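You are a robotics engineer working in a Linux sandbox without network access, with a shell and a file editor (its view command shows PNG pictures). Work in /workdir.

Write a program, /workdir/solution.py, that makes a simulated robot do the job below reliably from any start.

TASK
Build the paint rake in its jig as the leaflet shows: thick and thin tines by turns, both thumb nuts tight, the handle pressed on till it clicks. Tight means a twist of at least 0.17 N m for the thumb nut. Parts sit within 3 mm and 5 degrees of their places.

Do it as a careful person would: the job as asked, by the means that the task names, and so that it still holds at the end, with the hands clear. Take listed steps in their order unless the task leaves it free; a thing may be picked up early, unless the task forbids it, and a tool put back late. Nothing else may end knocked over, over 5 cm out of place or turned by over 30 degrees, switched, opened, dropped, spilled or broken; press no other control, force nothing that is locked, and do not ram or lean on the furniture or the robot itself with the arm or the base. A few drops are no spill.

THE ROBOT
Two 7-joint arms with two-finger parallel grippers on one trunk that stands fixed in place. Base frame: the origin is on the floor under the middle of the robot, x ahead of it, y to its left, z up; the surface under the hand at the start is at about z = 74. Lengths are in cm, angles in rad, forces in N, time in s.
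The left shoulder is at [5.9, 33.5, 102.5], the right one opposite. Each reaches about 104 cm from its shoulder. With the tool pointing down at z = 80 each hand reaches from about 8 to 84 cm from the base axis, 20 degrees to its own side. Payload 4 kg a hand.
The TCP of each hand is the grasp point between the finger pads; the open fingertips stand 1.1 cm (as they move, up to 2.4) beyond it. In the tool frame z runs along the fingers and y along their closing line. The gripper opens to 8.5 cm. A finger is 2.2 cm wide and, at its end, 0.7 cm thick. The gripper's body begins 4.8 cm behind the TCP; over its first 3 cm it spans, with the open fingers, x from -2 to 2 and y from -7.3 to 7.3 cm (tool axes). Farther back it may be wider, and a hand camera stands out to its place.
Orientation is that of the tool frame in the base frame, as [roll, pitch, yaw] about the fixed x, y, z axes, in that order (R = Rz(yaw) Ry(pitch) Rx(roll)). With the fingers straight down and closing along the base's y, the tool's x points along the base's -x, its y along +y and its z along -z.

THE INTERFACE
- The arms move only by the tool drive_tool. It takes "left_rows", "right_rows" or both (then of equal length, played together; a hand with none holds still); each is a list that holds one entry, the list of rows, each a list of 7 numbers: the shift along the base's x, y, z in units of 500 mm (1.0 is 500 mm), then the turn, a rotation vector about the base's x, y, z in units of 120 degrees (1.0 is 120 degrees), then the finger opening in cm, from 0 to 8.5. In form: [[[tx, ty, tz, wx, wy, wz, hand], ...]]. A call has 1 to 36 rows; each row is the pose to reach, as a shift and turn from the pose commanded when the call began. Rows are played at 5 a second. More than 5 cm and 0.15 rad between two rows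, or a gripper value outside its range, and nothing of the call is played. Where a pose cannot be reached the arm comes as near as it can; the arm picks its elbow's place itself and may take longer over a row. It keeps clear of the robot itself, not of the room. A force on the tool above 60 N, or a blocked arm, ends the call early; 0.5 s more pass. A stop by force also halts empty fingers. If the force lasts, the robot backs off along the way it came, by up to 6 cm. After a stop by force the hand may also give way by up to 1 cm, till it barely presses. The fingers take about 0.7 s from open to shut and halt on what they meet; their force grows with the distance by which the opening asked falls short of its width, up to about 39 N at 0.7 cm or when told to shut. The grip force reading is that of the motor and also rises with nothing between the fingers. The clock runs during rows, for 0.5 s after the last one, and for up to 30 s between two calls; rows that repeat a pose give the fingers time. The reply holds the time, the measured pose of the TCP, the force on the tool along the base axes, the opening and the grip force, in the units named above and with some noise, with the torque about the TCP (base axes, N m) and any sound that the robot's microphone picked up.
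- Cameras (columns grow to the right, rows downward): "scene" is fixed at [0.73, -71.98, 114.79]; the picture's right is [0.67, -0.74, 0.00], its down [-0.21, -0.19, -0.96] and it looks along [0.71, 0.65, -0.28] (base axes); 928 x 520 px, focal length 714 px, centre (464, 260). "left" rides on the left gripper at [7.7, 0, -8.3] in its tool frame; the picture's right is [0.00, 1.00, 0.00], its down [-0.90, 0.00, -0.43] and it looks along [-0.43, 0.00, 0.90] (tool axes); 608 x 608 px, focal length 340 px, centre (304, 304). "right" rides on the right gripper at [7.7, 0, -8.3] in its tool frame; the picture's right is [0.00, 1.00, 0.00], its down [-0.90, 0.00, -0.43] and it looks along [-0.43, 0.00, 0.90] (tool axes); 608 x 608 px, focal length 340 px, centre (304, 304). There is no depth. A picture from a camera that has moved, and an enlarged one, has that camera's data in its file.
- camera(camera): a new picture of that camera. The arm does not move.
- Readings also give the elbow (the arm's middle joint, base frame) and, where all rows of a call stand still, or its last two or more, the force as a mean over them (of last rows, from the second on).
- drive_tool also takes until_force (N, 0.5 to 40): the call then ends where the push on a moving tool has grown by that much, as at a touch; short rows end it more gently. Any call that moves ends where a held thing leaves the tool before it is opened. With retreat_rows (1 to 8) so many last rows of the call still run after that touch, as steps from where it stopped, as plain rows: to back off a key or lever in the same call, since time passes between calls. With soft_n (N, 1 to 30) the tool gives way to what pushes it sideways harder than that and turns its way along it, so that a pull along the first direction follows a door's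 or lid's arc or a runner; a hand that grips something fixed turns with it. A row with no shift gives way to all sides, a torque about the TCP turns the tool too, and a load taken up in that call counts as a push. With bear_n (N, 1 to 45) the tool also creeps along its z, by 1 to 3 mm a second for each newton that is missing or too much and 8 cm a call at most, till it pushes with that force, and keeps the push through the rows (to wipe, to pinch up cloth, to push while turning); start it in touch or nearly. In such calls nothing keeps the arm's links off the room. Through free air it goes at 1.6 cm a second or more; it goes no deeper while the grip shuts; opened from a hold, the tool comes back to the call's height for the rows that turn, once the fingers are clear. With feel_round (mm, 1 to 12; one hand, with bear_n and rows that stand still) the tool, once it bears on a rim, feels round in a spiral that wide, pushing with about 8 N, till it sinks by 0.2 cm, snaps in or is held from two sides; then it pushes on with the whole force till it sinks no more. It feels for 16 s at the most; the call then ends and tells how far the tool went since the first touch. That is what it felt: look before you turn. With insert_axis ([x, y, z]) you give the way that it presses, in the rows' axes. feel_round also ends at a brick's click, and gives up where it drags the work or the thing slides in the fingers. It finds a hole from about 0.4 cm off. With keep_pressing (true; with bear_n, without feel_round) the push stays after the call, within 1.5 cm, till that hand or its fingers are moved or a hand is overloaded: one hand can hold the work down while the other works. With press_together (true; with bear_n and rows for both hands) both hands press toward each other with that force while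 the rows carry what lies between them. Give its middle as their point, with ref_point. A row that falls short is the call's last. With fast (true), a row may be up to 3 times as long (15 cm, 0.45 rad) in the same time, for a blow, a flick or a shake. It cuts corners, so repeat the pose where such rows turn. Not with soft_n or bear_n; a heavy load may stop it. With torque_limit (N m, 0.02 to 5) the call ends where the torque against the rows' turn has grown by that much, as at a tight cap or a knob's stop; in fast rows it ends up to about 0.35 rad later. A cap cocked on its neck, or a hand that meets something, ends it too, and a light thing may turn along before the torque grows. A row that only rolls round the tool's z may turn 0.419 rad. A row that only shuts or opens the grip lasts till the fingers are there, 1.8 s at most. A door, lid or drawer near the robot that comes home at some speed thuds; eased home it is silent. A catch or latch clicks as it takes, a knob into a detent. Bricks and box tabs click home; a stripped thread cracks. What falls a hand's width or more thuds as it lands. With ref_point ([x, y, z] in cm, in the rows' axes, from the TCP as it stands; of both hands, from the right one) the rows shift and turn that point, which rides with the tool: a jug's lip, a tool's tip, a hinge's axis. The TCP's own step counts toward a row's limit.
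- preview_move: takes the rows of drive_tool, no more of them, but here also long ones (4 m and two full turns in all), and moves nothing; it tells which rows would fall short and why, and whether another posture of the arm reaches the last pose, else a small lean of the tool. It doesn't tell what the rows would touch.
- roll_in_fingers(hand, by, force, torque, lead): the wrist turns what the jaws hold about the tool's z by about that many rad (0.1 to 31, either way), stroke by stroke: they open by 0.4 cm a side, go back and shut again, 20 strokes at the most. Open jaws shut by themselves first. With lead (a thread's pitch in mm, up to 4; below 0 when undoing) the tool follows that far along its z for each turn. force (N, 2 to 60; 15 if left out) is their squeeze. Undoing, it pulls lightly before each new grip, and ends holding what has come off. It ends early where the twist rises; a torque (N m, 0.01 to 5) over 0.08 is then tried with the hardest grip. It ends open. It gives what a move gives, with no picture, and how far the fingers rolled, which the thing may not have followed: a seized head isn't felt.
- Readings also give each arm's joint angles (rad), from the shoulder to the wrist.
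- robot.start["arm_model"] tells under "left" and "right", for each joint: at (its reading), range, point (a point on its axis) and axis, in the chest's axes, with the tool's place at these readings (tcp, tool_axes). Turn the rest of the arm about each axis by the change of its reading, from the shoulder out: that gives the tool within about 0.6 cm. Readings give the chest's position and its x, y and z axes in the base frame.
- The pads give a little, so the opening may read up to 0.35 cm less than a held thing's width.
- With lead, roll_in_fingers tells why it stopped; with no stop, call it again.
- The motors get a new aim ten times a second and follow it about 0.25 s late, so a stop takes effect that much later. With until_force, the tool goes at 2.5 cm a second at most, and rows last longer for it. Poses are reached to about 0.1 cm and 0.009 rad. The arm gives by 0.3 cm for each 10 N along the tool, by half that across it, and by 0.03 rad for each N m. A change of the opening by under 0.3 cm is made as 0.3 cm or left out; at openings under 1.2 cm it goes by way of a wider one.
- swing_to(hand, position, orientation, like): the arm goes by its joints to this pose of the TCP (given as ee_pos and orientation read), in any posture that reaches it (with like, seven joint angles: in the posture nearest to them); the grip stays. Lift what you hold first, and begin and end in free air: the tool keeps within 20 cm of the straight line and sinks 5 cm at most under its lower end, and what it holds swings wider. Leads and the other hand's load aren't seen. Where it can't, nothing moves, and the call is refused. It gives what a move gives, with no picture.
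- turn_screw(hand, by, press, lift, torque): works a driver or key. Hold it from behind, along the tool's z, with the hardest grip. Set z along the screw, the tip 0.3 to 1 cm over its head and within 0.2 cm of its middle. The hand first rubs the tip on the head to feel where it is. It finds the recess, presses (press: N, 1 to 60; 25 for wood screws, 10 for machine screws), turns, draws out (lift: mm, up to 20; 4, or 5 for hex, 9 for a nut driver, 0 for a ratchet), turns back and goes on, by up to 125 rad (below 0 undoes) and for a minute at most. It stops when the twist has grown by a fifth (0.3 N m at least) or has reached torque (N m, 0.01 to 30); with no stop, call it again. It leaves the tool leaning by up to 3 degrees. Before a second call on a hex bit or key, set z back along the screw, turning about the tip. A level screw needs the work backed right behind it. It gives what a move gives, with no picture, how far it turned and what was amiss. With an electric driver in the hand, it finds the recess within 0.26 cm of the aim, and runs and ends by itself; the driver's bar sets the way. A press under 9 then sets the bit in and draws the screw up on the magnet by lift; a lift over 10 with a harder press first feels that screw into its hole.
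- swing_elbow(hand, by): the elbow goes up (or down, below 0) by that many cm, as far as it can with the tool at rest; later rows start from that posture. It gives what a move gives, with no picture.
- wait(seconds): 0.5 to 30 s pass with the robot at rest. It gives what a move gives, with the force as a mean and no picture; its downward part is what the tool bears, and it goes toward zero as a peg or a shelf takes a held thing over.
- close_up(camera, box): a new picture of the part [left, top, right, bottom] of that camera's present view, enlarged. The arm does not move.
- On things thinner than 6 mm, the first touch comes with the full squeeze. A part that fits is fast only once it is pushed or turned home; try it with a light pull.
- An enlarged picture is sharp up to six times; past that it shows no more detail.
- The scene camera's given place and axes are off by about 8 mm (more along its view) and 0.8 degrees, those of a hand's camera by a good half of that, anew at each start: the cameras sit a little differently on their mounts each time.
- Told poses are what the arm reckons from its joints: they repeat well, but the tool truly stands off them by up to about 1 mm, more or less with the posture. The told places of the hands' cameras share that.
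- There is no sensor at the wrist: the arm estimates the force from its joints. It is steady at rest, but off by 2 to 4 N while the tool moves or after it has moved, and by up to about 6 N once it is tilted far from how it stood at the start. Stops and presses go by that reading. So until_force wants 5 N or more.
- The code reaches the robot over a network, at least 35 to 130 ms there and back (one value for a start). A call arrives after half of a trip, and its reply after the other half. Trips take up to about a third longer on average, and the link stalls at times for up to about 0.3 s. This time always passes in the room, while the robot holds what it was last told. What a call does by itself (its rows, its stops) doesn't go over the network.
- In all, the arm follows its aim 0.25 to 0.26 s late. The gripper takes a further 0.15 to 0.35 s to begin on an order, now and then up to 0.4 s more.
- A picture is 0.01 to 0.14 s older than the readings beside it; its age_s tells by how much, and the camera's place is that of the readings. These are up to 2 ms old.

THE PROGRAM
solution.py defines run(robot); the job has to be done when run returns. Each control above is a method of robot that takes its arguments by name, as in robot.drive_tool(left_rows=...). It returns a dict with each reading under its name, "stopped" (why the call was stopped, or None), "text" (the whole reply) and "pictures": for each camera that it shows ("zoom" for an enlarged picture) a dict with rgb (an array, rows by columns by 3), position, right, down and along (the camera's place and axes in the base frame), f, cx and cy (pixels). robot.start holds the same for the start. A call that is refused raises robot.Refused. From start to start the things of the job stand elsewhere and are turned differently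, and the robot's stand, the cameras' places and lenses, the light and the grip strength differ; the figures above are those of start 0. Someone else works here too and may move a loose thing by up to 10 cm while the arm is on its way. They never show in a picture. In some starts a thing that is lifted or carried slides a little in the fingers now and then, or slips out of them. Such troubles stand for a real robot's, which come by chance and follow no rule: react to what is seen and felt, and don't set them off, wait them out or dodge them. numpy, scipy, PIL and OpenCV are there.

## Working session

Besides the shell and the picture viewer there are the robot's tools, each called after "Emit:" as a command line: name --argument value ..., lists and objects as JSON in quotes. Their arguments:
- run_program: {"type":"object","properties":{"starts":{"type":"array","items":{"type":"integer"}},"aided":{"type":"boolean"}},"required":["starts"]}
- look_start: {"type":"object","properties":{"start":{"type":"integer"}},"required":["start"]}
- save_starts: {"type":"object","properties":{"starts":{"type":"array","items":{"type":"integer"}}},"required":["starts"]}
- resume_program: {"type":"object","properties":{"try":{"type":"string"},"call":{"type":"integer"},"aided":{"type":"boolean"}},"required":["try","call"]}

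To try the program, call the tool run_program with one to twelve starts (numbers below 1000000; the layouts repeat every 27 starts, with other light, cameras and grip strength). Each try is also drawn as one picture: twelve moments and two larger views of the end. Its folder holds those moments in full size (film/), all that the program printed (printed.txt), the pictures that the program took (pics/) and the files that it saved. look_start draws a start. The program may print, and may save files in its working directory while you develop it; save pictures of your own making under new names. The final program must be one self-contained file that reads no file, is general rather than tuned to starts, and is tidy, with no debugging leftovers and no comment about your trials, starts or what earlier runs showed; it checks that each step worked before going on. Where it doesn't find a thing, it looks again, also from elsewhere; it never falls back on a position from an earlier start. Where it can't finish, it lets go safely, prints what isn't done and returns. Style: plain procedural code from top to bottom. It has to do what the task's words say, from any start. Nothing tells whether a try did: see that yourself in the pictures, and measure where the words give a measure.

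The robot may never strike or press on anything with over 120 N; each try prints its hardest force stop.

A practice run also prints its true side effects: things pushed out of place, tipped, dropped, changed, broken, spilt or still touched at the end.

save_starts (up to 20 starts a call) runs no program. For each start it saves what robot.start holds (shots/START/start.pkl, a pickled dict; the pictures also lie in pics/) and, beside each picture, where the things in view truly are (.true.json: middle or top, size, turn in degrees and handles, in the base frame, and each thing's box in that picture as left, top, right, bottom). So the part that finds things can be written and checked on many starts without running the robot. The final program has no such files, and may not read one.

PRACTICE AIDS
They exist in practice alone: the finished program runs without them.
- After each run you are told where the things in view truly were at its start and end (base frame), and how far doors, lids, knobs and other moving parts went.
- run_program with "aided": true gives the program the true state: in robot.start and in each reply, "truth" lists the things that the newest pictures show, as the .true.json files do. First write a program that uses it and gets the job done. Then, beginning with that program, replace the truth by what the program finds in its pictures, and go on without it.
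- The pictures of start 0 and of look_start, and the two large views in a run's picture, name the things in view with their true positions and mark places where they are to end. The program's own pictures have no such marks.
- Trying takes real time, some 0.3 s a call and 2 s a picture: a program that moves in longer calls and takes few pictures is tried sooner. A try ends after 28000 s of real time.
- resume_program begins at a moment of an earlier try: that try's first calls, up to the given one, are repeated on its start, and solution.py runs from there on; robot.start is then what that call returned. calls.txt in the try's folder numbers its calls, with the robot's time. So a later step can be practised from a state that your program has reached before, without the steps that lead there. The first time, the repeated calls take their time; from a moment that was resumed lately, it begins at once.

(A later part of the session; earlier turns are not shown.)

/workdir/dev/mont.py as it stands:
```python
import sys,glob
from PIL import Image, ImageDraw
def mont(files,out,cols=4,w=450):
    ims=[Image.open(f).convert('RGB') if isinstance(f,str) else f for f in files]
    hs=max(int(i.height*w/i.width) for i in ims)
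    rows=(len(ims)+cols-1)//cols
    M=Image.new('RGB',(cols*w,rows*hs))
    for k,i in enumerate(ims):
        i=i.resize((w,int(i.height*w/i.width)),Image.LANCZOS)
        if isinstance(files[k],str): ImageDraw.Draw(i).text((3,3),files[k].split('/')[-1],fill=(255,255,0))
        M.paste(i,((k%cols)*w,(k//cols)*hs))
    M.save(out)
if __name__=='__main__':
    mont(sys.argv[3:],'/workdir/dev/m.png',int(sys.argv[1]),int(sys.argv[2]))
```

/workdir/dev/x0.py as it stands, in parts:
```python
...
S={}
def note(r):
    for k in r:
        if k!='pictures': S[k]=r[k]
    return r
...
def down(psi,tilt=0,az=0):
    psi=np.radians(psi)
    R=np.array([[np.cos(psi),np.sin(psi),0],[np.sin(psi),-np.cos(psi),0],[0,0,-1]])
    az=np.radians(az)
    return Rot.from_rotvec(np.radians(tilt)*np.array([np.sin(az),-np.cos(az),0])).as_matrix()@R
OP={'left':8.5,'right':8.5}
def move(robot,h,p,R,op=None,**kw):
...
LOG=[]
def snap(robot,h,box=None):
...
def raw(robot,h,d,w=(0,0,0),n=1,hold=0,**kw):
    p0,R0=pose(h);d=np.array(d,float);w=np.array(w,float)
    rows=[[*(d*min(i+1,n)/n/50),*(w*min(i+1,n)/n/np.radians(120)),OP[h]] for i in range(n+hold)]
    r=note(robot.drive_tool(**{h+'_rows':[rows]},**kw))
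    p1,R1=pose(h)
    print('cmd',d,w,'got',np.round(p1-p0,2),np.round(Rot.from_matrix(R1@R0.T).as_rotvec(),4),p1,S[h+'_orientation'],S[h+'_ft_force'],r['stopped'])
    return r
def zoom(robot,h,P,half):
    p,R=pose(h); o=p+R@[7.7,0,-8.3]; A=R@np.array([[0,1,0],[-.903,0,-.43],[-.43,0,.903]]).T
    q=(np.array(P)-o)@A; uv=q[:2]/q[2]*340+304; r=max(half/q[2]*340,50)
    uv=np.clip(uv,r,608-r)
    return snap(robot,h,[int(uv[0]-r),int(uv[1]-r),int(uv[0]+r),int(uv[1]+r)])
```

View /workdir/dev/m.png

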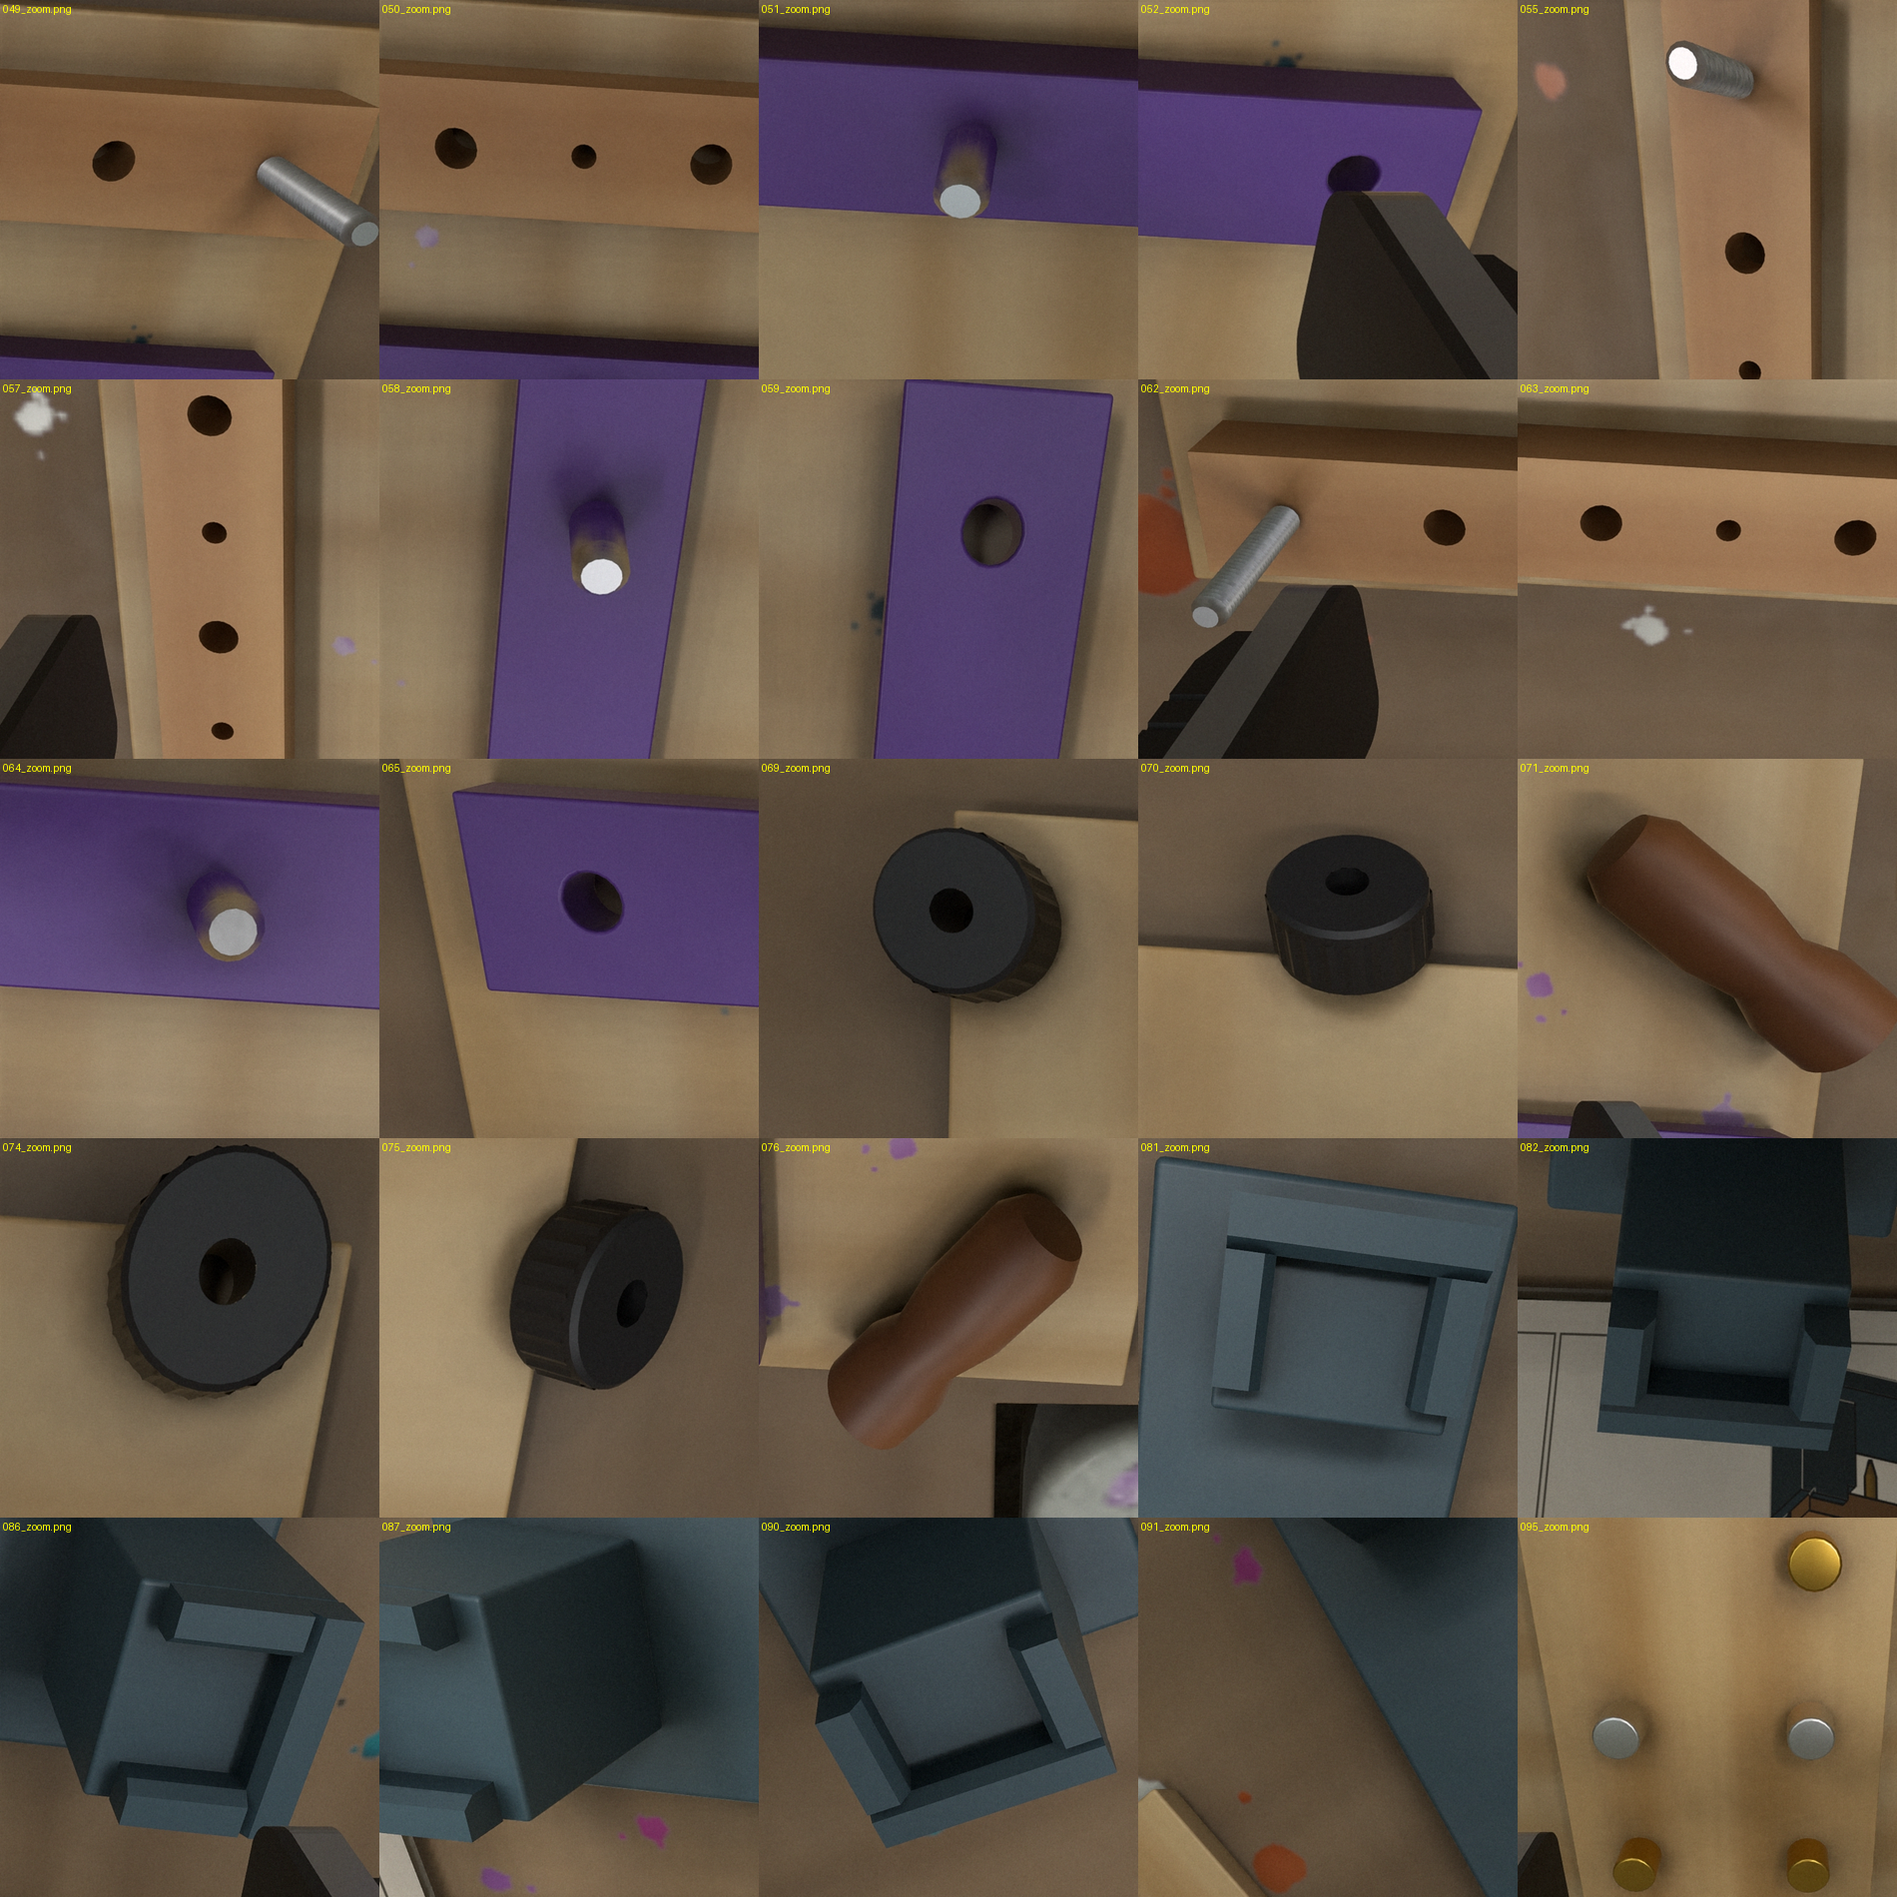

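```bash
cd /workdir; cat > dev/geo.py <<'E'
import numpy as np, cv2, pickle, sys
from scipy.spatial.transform import Rotation as Rot
from PIL import Image
CAL={'right':np.array([-0.1544,0.354,0.3127,-0.0017,-0.0088,-0.0044]),'left':np.array([-0.045,0.09,0.356,-0.0008,-0.006,0.0005])}
def cam(l):
    pic=l['pic'];x=CAL[l['hand']]
    A=np.array([pic['right'],pic['down'],pic['along']]).T
    u,_,vt=np.linalg.svd(A);A=u@vt
    return dict(o=np.array(pic['position'])+A@x[:3],A=A@Rot.from_rotvec(x[3:6]).as_matrix(),f=pic['f'],c=np.array([pic['cx'],pic['cy']])-0.5,rgb=pic['rgb'])
def proj(c,P):
    q=(np.asarray(P)-c['o'])@c['A']; return q[...,:2]/q[...,2:]*c['f']+c['c']
def ray(c,uv):
    d=c['A']@np.r_[(np.array(uv)-c['c'])/c['f'],1]; return d/np.linalg.norm(d)
def tri(obs):
    M=0;b=0
    for c,uv in obs:
        d=ray(c,uv);m=np.eye(3)-np.outer(d,d);M=M+m;b=b+m@c['o']
    return np.linalg.solve(M,b)
def plane(c,O,U,V,hu,hv,s,gain=1.5,grid=1):
    a=np.arange(-hu*s,hu*s)/s;b=np.arange(-hv*s,hv*s)/s
    P=np.array(O)+a[None,:,None]*np.array(U)+b[:,None,None]*np.array(V)
    uv=proj(c,P).astype(np.float32)
    im=np.clip(cv2.remap(c['rgb'],uv[...,0],uv[...,1],cv2.INTER_CUBIC)*gain,0,255).astype(np.uint8)
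    for i in np.arange(-int(hu),int(hu)+.1,grid):
        for j in np.arange(-int(hv),int(hv)+.1,grid):
            cv2.drawMarker(im,(int(round((i+hu)*s)),int(round((j+hv)*s))),(255,0,0) if i==0 or j==0 else (255,255,0),cv2.MARKER_CROSS,7)
    return Image.fromarray(im)
E
cat > dev/g1.py <<'E'
import sys;sys.path.insert(0,'dev')
from geo import *
from mont import mont
L=pickle.load(open('runs/005_start0/log.pkl','rb'));C=[cam(l) for l in L]
a=np.radians(173);U=np.array([np.cos(a),np.sin(a),0]);V=np.array([U[1],-U[0],0])
J=np.array([60.5,6.4,0])
ims=[]
for z in (80.6,80.0):
    for k in (24,27,30): ims.append(plane(C[k],J+11*U+[0,0,z],U,V,3,3,100,2))
mont(ims,'dev/m.png',3,600)
# holes
from scipy import ndimage as ni
def blobs(c,z,O,U,V,hu,hv,thr):
    s=60
    im=np.array(plane(c,np.r_[O,z],U,V,hu,hv,s,1,100)).astype(float)[...,0]
    bg=np.median(im[im>0]); m=ni.binary_opening(im<bg*thr,iterations=2)
    l,n=ni.label(m)
    for i in range(1,n+1):
        y,x=np.nonzero(l==i)
        if 200<len(x)<4000: print('   ',round(x.mean()/s-hu,3),round(y.mean()/s-hv,3),'d',round(2*np.sqrt(len(x)/np.pi)/s,3))
a=np.radians(-93);U=np.array([np.cos(a),np.sin(a),0]);V=np.array([U[1],-U[0],0])
for k in (0,2,7,10,12):
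    print(k);blobs(C[k],76.33,[53.3,-31.8],U,V,9 if k in(0,10) else 3.2,1.1,0.62)
for k in (0,10,9,14):
    print(k);blobs(C[k],75.9,[59.1,-32.2],U,V,11.5,1.1,0.75)
E
python3 dev/g1.py
```

```text
0
    -7.244 -0.211 d 0.752
    -2.467 -0.155 d 0.755
    2.31 -0.102 d 0.752
    7.086 -0.045 d 0.749
    -4.855 -0.187 d 0.437
    -0.077 -0.129 d 0.439
    4.698 -0.073 d 0.432
2
    -2.458 -0.16 d 0.78
    2.319 -0.104 d 0.781
    -0.07 -0.132 d 0.466
7
    -2.475 -0.149 d 0.784
    2.311 -0.093 d 0.781
    -0.082 -0.121 d 0.466
    -3.159 0.745 d 0.298
10
    -7.298 -0.197 d 0.746
    -2.513 -0.135 d 0.746
    2.268 -0.074 d 0.744
    -4.907 -0.167 d 0.435
    7.052 -0.011 d 0.745
    -0.121 -0.103 d 0.422
    4.66 -0.045 d 0.422
    6.276 0.814 d 1.122
12
    3.086 -0.575 d 0.563
    -2.501 -0.145 d 0.781
    2.282 -0.088 d 0.781
    -0.112 -0.116 d 0.465
0
    -10.303 -0.55 d 1.087
    -0.285 -0.002 d 0.895
    10.054 -0.005 d 0.756
10
    -5.72 -1.001 d 0.337
    -4.929 -0.972 d 0.308
    -0.504 -0.395 d 1.1
    -10.305 -0.232 d 0.799
    10.038 0.028 d 0.789
9
    -10.326 -0.207 d 0.713
14
    -10.297 -0.232 d 0.797
```

View /workdir/dev/m.png

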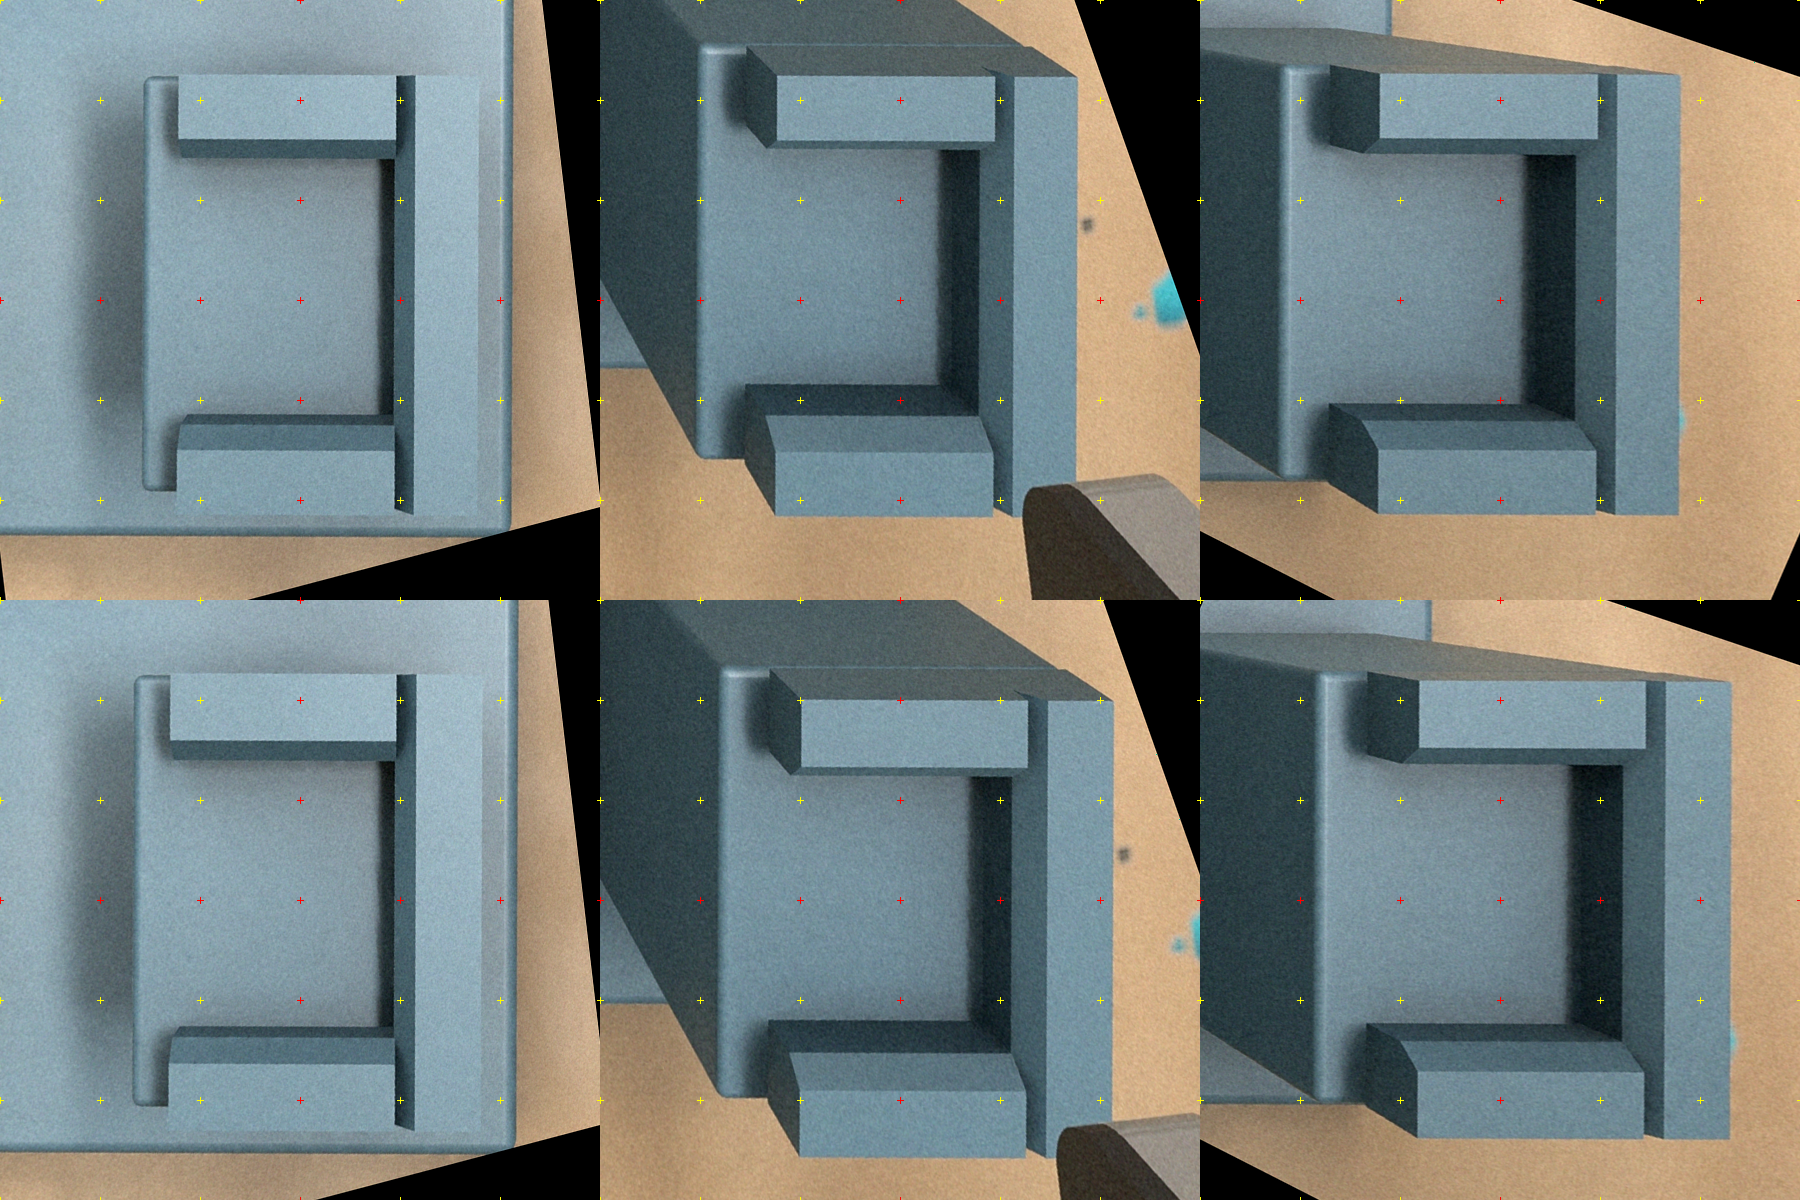

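```bash
cd /workdir; cat dev/x0.py > solution.py; cat >> solution.py <<'E'
def grip(robot,h,op):
    OP[h]=op
    r=note(robot.drive_tool(**{h+'_rows':[[[0,0,0,0,0,0,op]]]}))
    print('grip',op,S[h+'_opening'],S[h+'_finger_force'],S[h+'_ft_force'],r['stopped'],S['t'])
    return r
def run(robot):
    note(robot.start)
    h='left'
    a=np.radians(173);U=np.array([np.cos(a),np.sin(a),0]);J=np.array([60.5,6.4,0])
    P=J+11*U
    move(robot,h,P+[0,0,90],down(173),op=6.5)
    move(robot,h,P+[0,0,79],down(173))
    grip(robot,h,0)
    print(note(robot.wait(seconds=1))['text'])
    r=raw(robot,h,[0,0,0.5],n=2,hold=3); print(S['left_moment'])
    r=raw(robot,h,[0,0,-0.5],n=2,hold=3); print(S['left_moment'])
    r=raw(robot,h,[-3,0,0],n=6); print(S['left_moment'])
    r=raw(robot,h,[-3,0,0],n=6); print(S['left_moment'])
    r=raw(robot,h,[0,0,0],[0,0,0.6],n=10); print(S['left_moment'])
    r=raw(robot,h,[0,-10,0],[0,0,0.6],n=10); print(S['left_moment'])
    print(r['text'])
    grip(robot,h,6.5)
    raw(robot,h,[0,0,12],n=4)
    snap(robot,'scene')
    # rack and tine
    move(robot,h,[57.5,21.4,92],down(270),op=3)
    move(robot,h,[57.5,21.4,81.4],down(270))
    snap(robot,h)
    grip(robot,h,0)
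    snap(robot,h)
    raw(robot,h,[0,0,8],n=8)
    move(robot,h,[52,0,100],down(270))
    zoom(robot,h,[52,0,97],3)
    move(robot,'right',[52,-14,98],down(-90,45,90))
    snap(robot,'right')
    zoom(robot,'right',[52,0,97],4)
    snap(robot,'scene')
    for op in (8.5,6,4,2.5,1.2,0):
        grip(robot,'right',op); snap(robot,'right'); snap(robot,'scene',[250,80,650,330])
    pickle.dump(LOG,open('log.pkl','wb'))
E
```

```text
(no output)
```

Emit:
run_program --starts '[0]'

```text
start 0: the program ran to its end; ended at 45 s after 43 calls; force stops 0; side effects: rk tine1 is still touched; picture: runs/006_start0/film.png
truly, at the start (base frame, cm): rake jig middle [60.5, 6.4, 77.3], turned 173.0 degrees; rake spine middle [53.3, -31.8, 77.1], turned -93.0 degrees; thick tine middle [57.5, 21.4, 77.6], turned -90.0 degrees; thin tine middle [62.5, 34.6, 77.6], turned -90.0 degrees; thick tine middle [57.5, 34.6, 77.6], turned -90.0 degrees; thin tine middle [62.5, 25.8, 77.6], turned -90.0 degrees; thick tine middle [62.5, 30.2, 77.6], turned -90.0 degrees; thin tine middle [57.5, 25.8, 77.6], turned -90.0 degrees; thick tine middle [57.5, 30.2, 77.6], turned -90.0 degrees; clamp bar middle [59.1, -32.2, 76.1], turned -93.0 degrees; thumb nut middle [69.7, -20.4, 75.5], turned -20.0 degrees; thumb nut middle [71.7, -26.3, 75.2], turned -156.0 degrees; rake handle middle [65.2, -41.7, 76.3], turned 52.0 degrees; parts board middle [60.5, 28.0, 76.5], turned -90.0 degrees; parts board middle [60.8, -32.3, 74.4], turned -93.0 degrees; paint-stained t-shirt middle [66.0, 53.5, 79.4], its own corners (two of the hem, then the upper outer ends) [[68.1, 62.9, 74.2], [67.7, 59.2, 74.1], [58.2, 63.3, 76.1], [64.4, 63.0, 74.2]], the middle of its top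 edge [66.2, 48.6, 83.9], 12% lying open
truly, at the end (base frame, cm): rake jig middle [56.0, 6.1, 77.3], turned -179.0 degrees; rake spine middle [53.3, -31.8, 77.1], turned -93.0 degrees; thick tine middle [52.0, 0.0, 96.0], turned -91.0 degrees; thin tine middle [62.5, 34.6, 77.6], turned -90.0 degrees; thick tine middle [57.5, 34.6, 77.6], turned -90.0 degrees; thin tine middle [62.5, 25.8, 77.6], turned -90.0 degrees; thick tine middle [62.5, 30.2, 77.6], turned -90.0 degrees; thin tine middle [57.5, 25.8, 77.6], turned -90.0 degrees; thick tine middle [57.5, 30.2, 77.6], turned -90.0 degrees; clamp bar middle [59.1, -32.2, 76.1], turned -93.0 degrees; rake handle middle [65.2, -41.7, 76.3], turned 52.0 degrees; parts board middle [60.8, -32.3, 74.4], turned -93.0 degrees; parts board middle [60.5, 28.0, 76.5], turned -90.0 degrees; leaflet middle [86.9, 0.4, 87.3], turned -92.0 degrees
2 -3.94  0.31] [0.0027 0.0017 0.326 ] [42.51  3.   79.29] [3.142, -0.005, -2.4] [-7.1, -3.3, 1.0] stopped in row 5 (left hand): the held thing left the tool; the commanded pose is now the measured one
[0.01, 0.02, -0.04]
t: 18.3
left_ee_pos: [42.51, 3.0, 79.29]
left_orientation: [3.142, -0.005, -2.4]
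left_ft_force: [-7.1, -3.3, 1.0]
left_moment: [0.01, 0.02, -0.04]
left_opening: 0.0
left_finger_force: 28.8
left_joint angles: [0.49, 0.733, -0.295, 1.738, 0.293, 0.716, 1.464]
left_elbow: [31.0, 20.3, 133.9]
right_ee_pos: [48.1, -25.3, 103.44]
right_orientation: [3.142, 0.0, 3.14]
right_ft_force: [-0.1, 0.3, 0.2]
right_moment: [0.12, 0.03, 0.05]
right_opening: 8.53
right_finger_force: 0.1
right_joint angles: [-0.559, 0.574, -1.232, 1.51, 0.545, 1.44, 2.447]
right_elbow: [24.51, -45.7, 138.09]
left joints allow a turn about the tool's z of: [2.269, -5.76]
chest position: [-0.02, -0.0, 102.49]
chest axes: [[1.0, 0.0, 0.0002], [0.0, 1.0, 0.0001], [-0.0002, -0.0001, 1.0]]
stopped in row 5 (left hand): the held thing left the tool; the commanded pose is now the measured one
grip 6.5 6.52 0.1 [0.9, -0.9, 1.6] None 20.4
cmd [ 0.  0. 12.] [0. 0. 0.] got [ 0.37  0.43 11.84] [0.0053 0.0049 0.009 ] [42.9   3.48 91.11] [3.136, 0.0, -2.393] [1.5, -0.5, 0.6] None
snap 0 ['stopped', 'text', 'taken', 'pictures'] 0.57
left err [ 0.01  0.04 -0.03] [-0.003   0.0046 -0.0032] None [] 0.47 [0.131, 0.634, -0.147, 1.391, 0.091, 1.127, 1.286] 24.1
left err [ 0.   -0.08  0.07] [ 0.     -0.0036  0.0038] None [] 0.42 [0.157, 0.764, -0.108, 1.524, 0.101, 0.853, 1.267] 25.3
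snap 1  0.65
grip 0 1.22 39.0 [0.9, 0.2, 2.3] None 26.9
snap 2  0.67
cmd [0. 0. 8.] [0. 0. 0.] got [-0.02  0.03  7.89] [ 0.    -0.002 -0.   ] [57.45 21.4  89.43] [-3.138, 0.0, -1.567] [3.2, -2.9, 0.2] None
left err [ 0.08 -0.01 -0.03] [ 0.009  -0.0006 -0.0052] None [] 0.98 [0.548, 0.667, -0.157, 1.061, 0.105, 1.424, 0.888] 31.3
snap 3  0.55
right err [-0.81 -1.99  0.85] [-0.1021  0.1063 -0.2621] None [] 1.46 [-0.298, 1.78, -2.714, 1.768, 1.55, 2.051, 3.054] 35.0
snap 4  0.69
snap 5  0.42
snap 6  0.61
grip 8.5 8.53 0.0 [-0.3, 1.9, 1.2] None 36.3
snap 7  0.48
snap 8  0.6
grip 6 6.05 0.0 [-0.3, 1.8, 1.1] None 38.0
snap 9  0.56
snap 10  0.63
grip 4 4.0 0.1 [-0.1, 1.6, 1.1] None 39.5
snap 11  0.52
snap 12  0.6
grip 2.5 2.52 0.0 [-0.1, 1.6, 1.3] None 41.0
snap 13  0.59
snap 14  0.58
grip 1.2 1.19 0.1 [-0.2, 1.8, 1.1] None 42.6
snap 15  0.51
snap 16  0.67
grip 0 0.0 29.5 [-0.3, 1.7, 1.3] None 44.2
snap 17  0.54
snap 18  0.63
```

```bash
cd /workdir; d=$(ls -d runs/* | tail -1); grep -v '^snap\|^right_\|^chest\|elbow' $d/printed.txt | head -50 | cut -c1-220; python3 dev/mont.py 4 460 $(ls $d/pics/*.png | tail -n +4| head -12)
```

```text
left err [-0.02 -0.04 -0.01] [ 0.0022 -0.0033  0.0036] None [] 0.52 [0.162, 0.681, -0.613, 1.511, 0.426, 1.084, 2.388] 1.8
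left err [-0.08  0.07 -0.04] [-0.0025  0.0094 -0.0034] None [] 0.36 [0.197, 0.843, -0.539, 1.614, 0.531, 0.84, 2.316] 3.0
grip 0 4.39 38.7 [-0.8, -1.8, 2.1] None 5.0
t: 6.6
left_ee_pos: [49.53, 7.76, 78.99]
left_orientation: [-3.136, -0.004, 3.018]
left_ft_force: [-1.7, -2.7, 2.1]
left_mean force: [-0.99, -2.02, 1.73]
left_moment: [0.59, -0.09, 0.45]
left_opening: 4.39
left_finger_force: 38.7
left_joint angles: [0.197, 0.841, -0.539, 1.618, 0.532, 0.834, 2.313]
cmd [0.  0.  0.5] [0. 0. 0.] got [-0.03  0.09  0.01] [ 0.004  -0.0005 -0.004 ] [49.5   7.85 79.  ] [-3.14, -0.004, 3.014] [2.4, -1.9, -13.9] None
[0.33, 0.25, -0.28]
cmd [ 0.   0.  -0.5] [0. 0. 0.] got [ 0.    0.01 -0.01] [0. 0. 0.] [49.5   7.86 78.99] [-3.14, -0.004, 3.014] [-2.9, 0.8, -0.1] None
[0.7, 0.21, 0.08]
cmd [-3.  0.  0.] [0. 0. 0.] got [-2.21 -0.1   0.02] [-0.0008 -0.0231  0.009 ] [47.29  7.76 79.01] [-3.142, 0.019, 3.023] [10.7, 0.8, -0.4] None
[0.12, 0.34, 0.11]
cmd [-3.  0.  0.] [0. 0. 0.] got [-3.05  0.03  0.02] [-0.001  -0.0019  0.003 ] [44.24  7.79 79.03] [3.142, 0.021, 3.026] [9.4, -0.1, -3.8] None
[0.17, -0.22, 0.29]
cmd [0. 0. 0.] [0.  0.  0.6] got [-1.11 -0.85 -0.05] [-0.0071  0.0255  0.5311] [43.13  6.94 78.98] [-3.138, -0.005, -2.726] [-6.6, -9.2, -0.7] None
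[0.37, -0.01, -1.52]
cmd [  0. -10.   0.] [0.  0.  0.6] got [-0.62 -3.94  0.31] [0.0027 0.0017 0.326 ] [42.51  3.   79.29] [3.142, -0.005, -2.4] [-7.1, -3.3, 1.0] stopped in row 5 (left hand): the held thing left the tool; the commanded pose
[0.01, 0.02, -0.04]
t: 18.3
left_ee_pos: [42.51, 3.0, 79.29]
left_orientation: [3.142, -0.005, -2.4]
left_ft_force: [-7.1, -3.3, 1.0]
left_moment: [0.01, 0.02, -0.04]
left_opening: 0.0
left_finger_force: 28.8
left_joint angles: [0.49, 0.733, -0.295, 1.738, 0.293, 0.716, 1.464]
left joints allow a turn about the tool's z of: [2.269, -5.76]
stopped in row 5 (left hand): the held thing left the tool; the commanded pose is now the measured one
grip 6.5 6.52 0.1 [0.9, -0.9, 1.6] None 20.4
cmd [ 0.  0. 12.] [0. 0. 0.] got [ 0.37  0.43 11.84] [0.0053 0.0049 0.009 ] [42.9   3.48 91.11] [3.136, 0.0, -2.393] [1.5, -0.5, 0.6] None
left err [ 0.01  0.04 -0.03] [-0.003   0.0046 -0.0032] None [] 0.47 [0.131, 0.634, -0.147, 1.391, 0.091, 1.127, 1.286] 24.1
left err [ 0.   -0.08  0.07] [ 0.     -0.0036  0.0038] None [] 0.42 [0.157, 0.764, -0.108, 1.524, 0.101, 0.853, 1.267] 25.3
grip 0 1.22 39.0 [0.9, 0.2, 2.3] None 26.9
cmd [0. 0. 8.] [0. 0. 0.] got [-0.02  0.03  7.89] [ 0.    -0.002 -0.   ] [57.45 21.4  89.43] [-3.138, 0.0, -1.567] [3.2, -2.9, 0.2] None
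left err [ 0.08 -0.01 -0.03] [ 0.009  -0.0006 -0.0052] None [] 0.98 [0.548, 0.667, -0.157, 1.061, 0.105, 1.424, 0.888] 31.3
right err [-0.81 -1.99  0.85] [-0.1021  0.1063 -0.2621] None [] 1.46 [-0.298, 1.78, -2.714, 1.768, 1.55, 2.051, 3.054] 35.0
grip 8.5 8.53 0.0 [-0.3, 1.9, 1.2] None 36.3
grip 6 6.05 0.0 [-0.3, 1.8, 1.1] None 38.0
grip 4 4.0 0.1 [-0.1, 1.6, 1.1] None 39.5
grip 2.5 2.52 0.0 [-0.1, 1.6, 1.3] None 41.0
grip 1.2 1.19 0.1 [-0.2, 1.8, 1.1] None 42.6
grip 0 0.0 29.5 [-0.3, 1.7, 1.3] None 44.2
```

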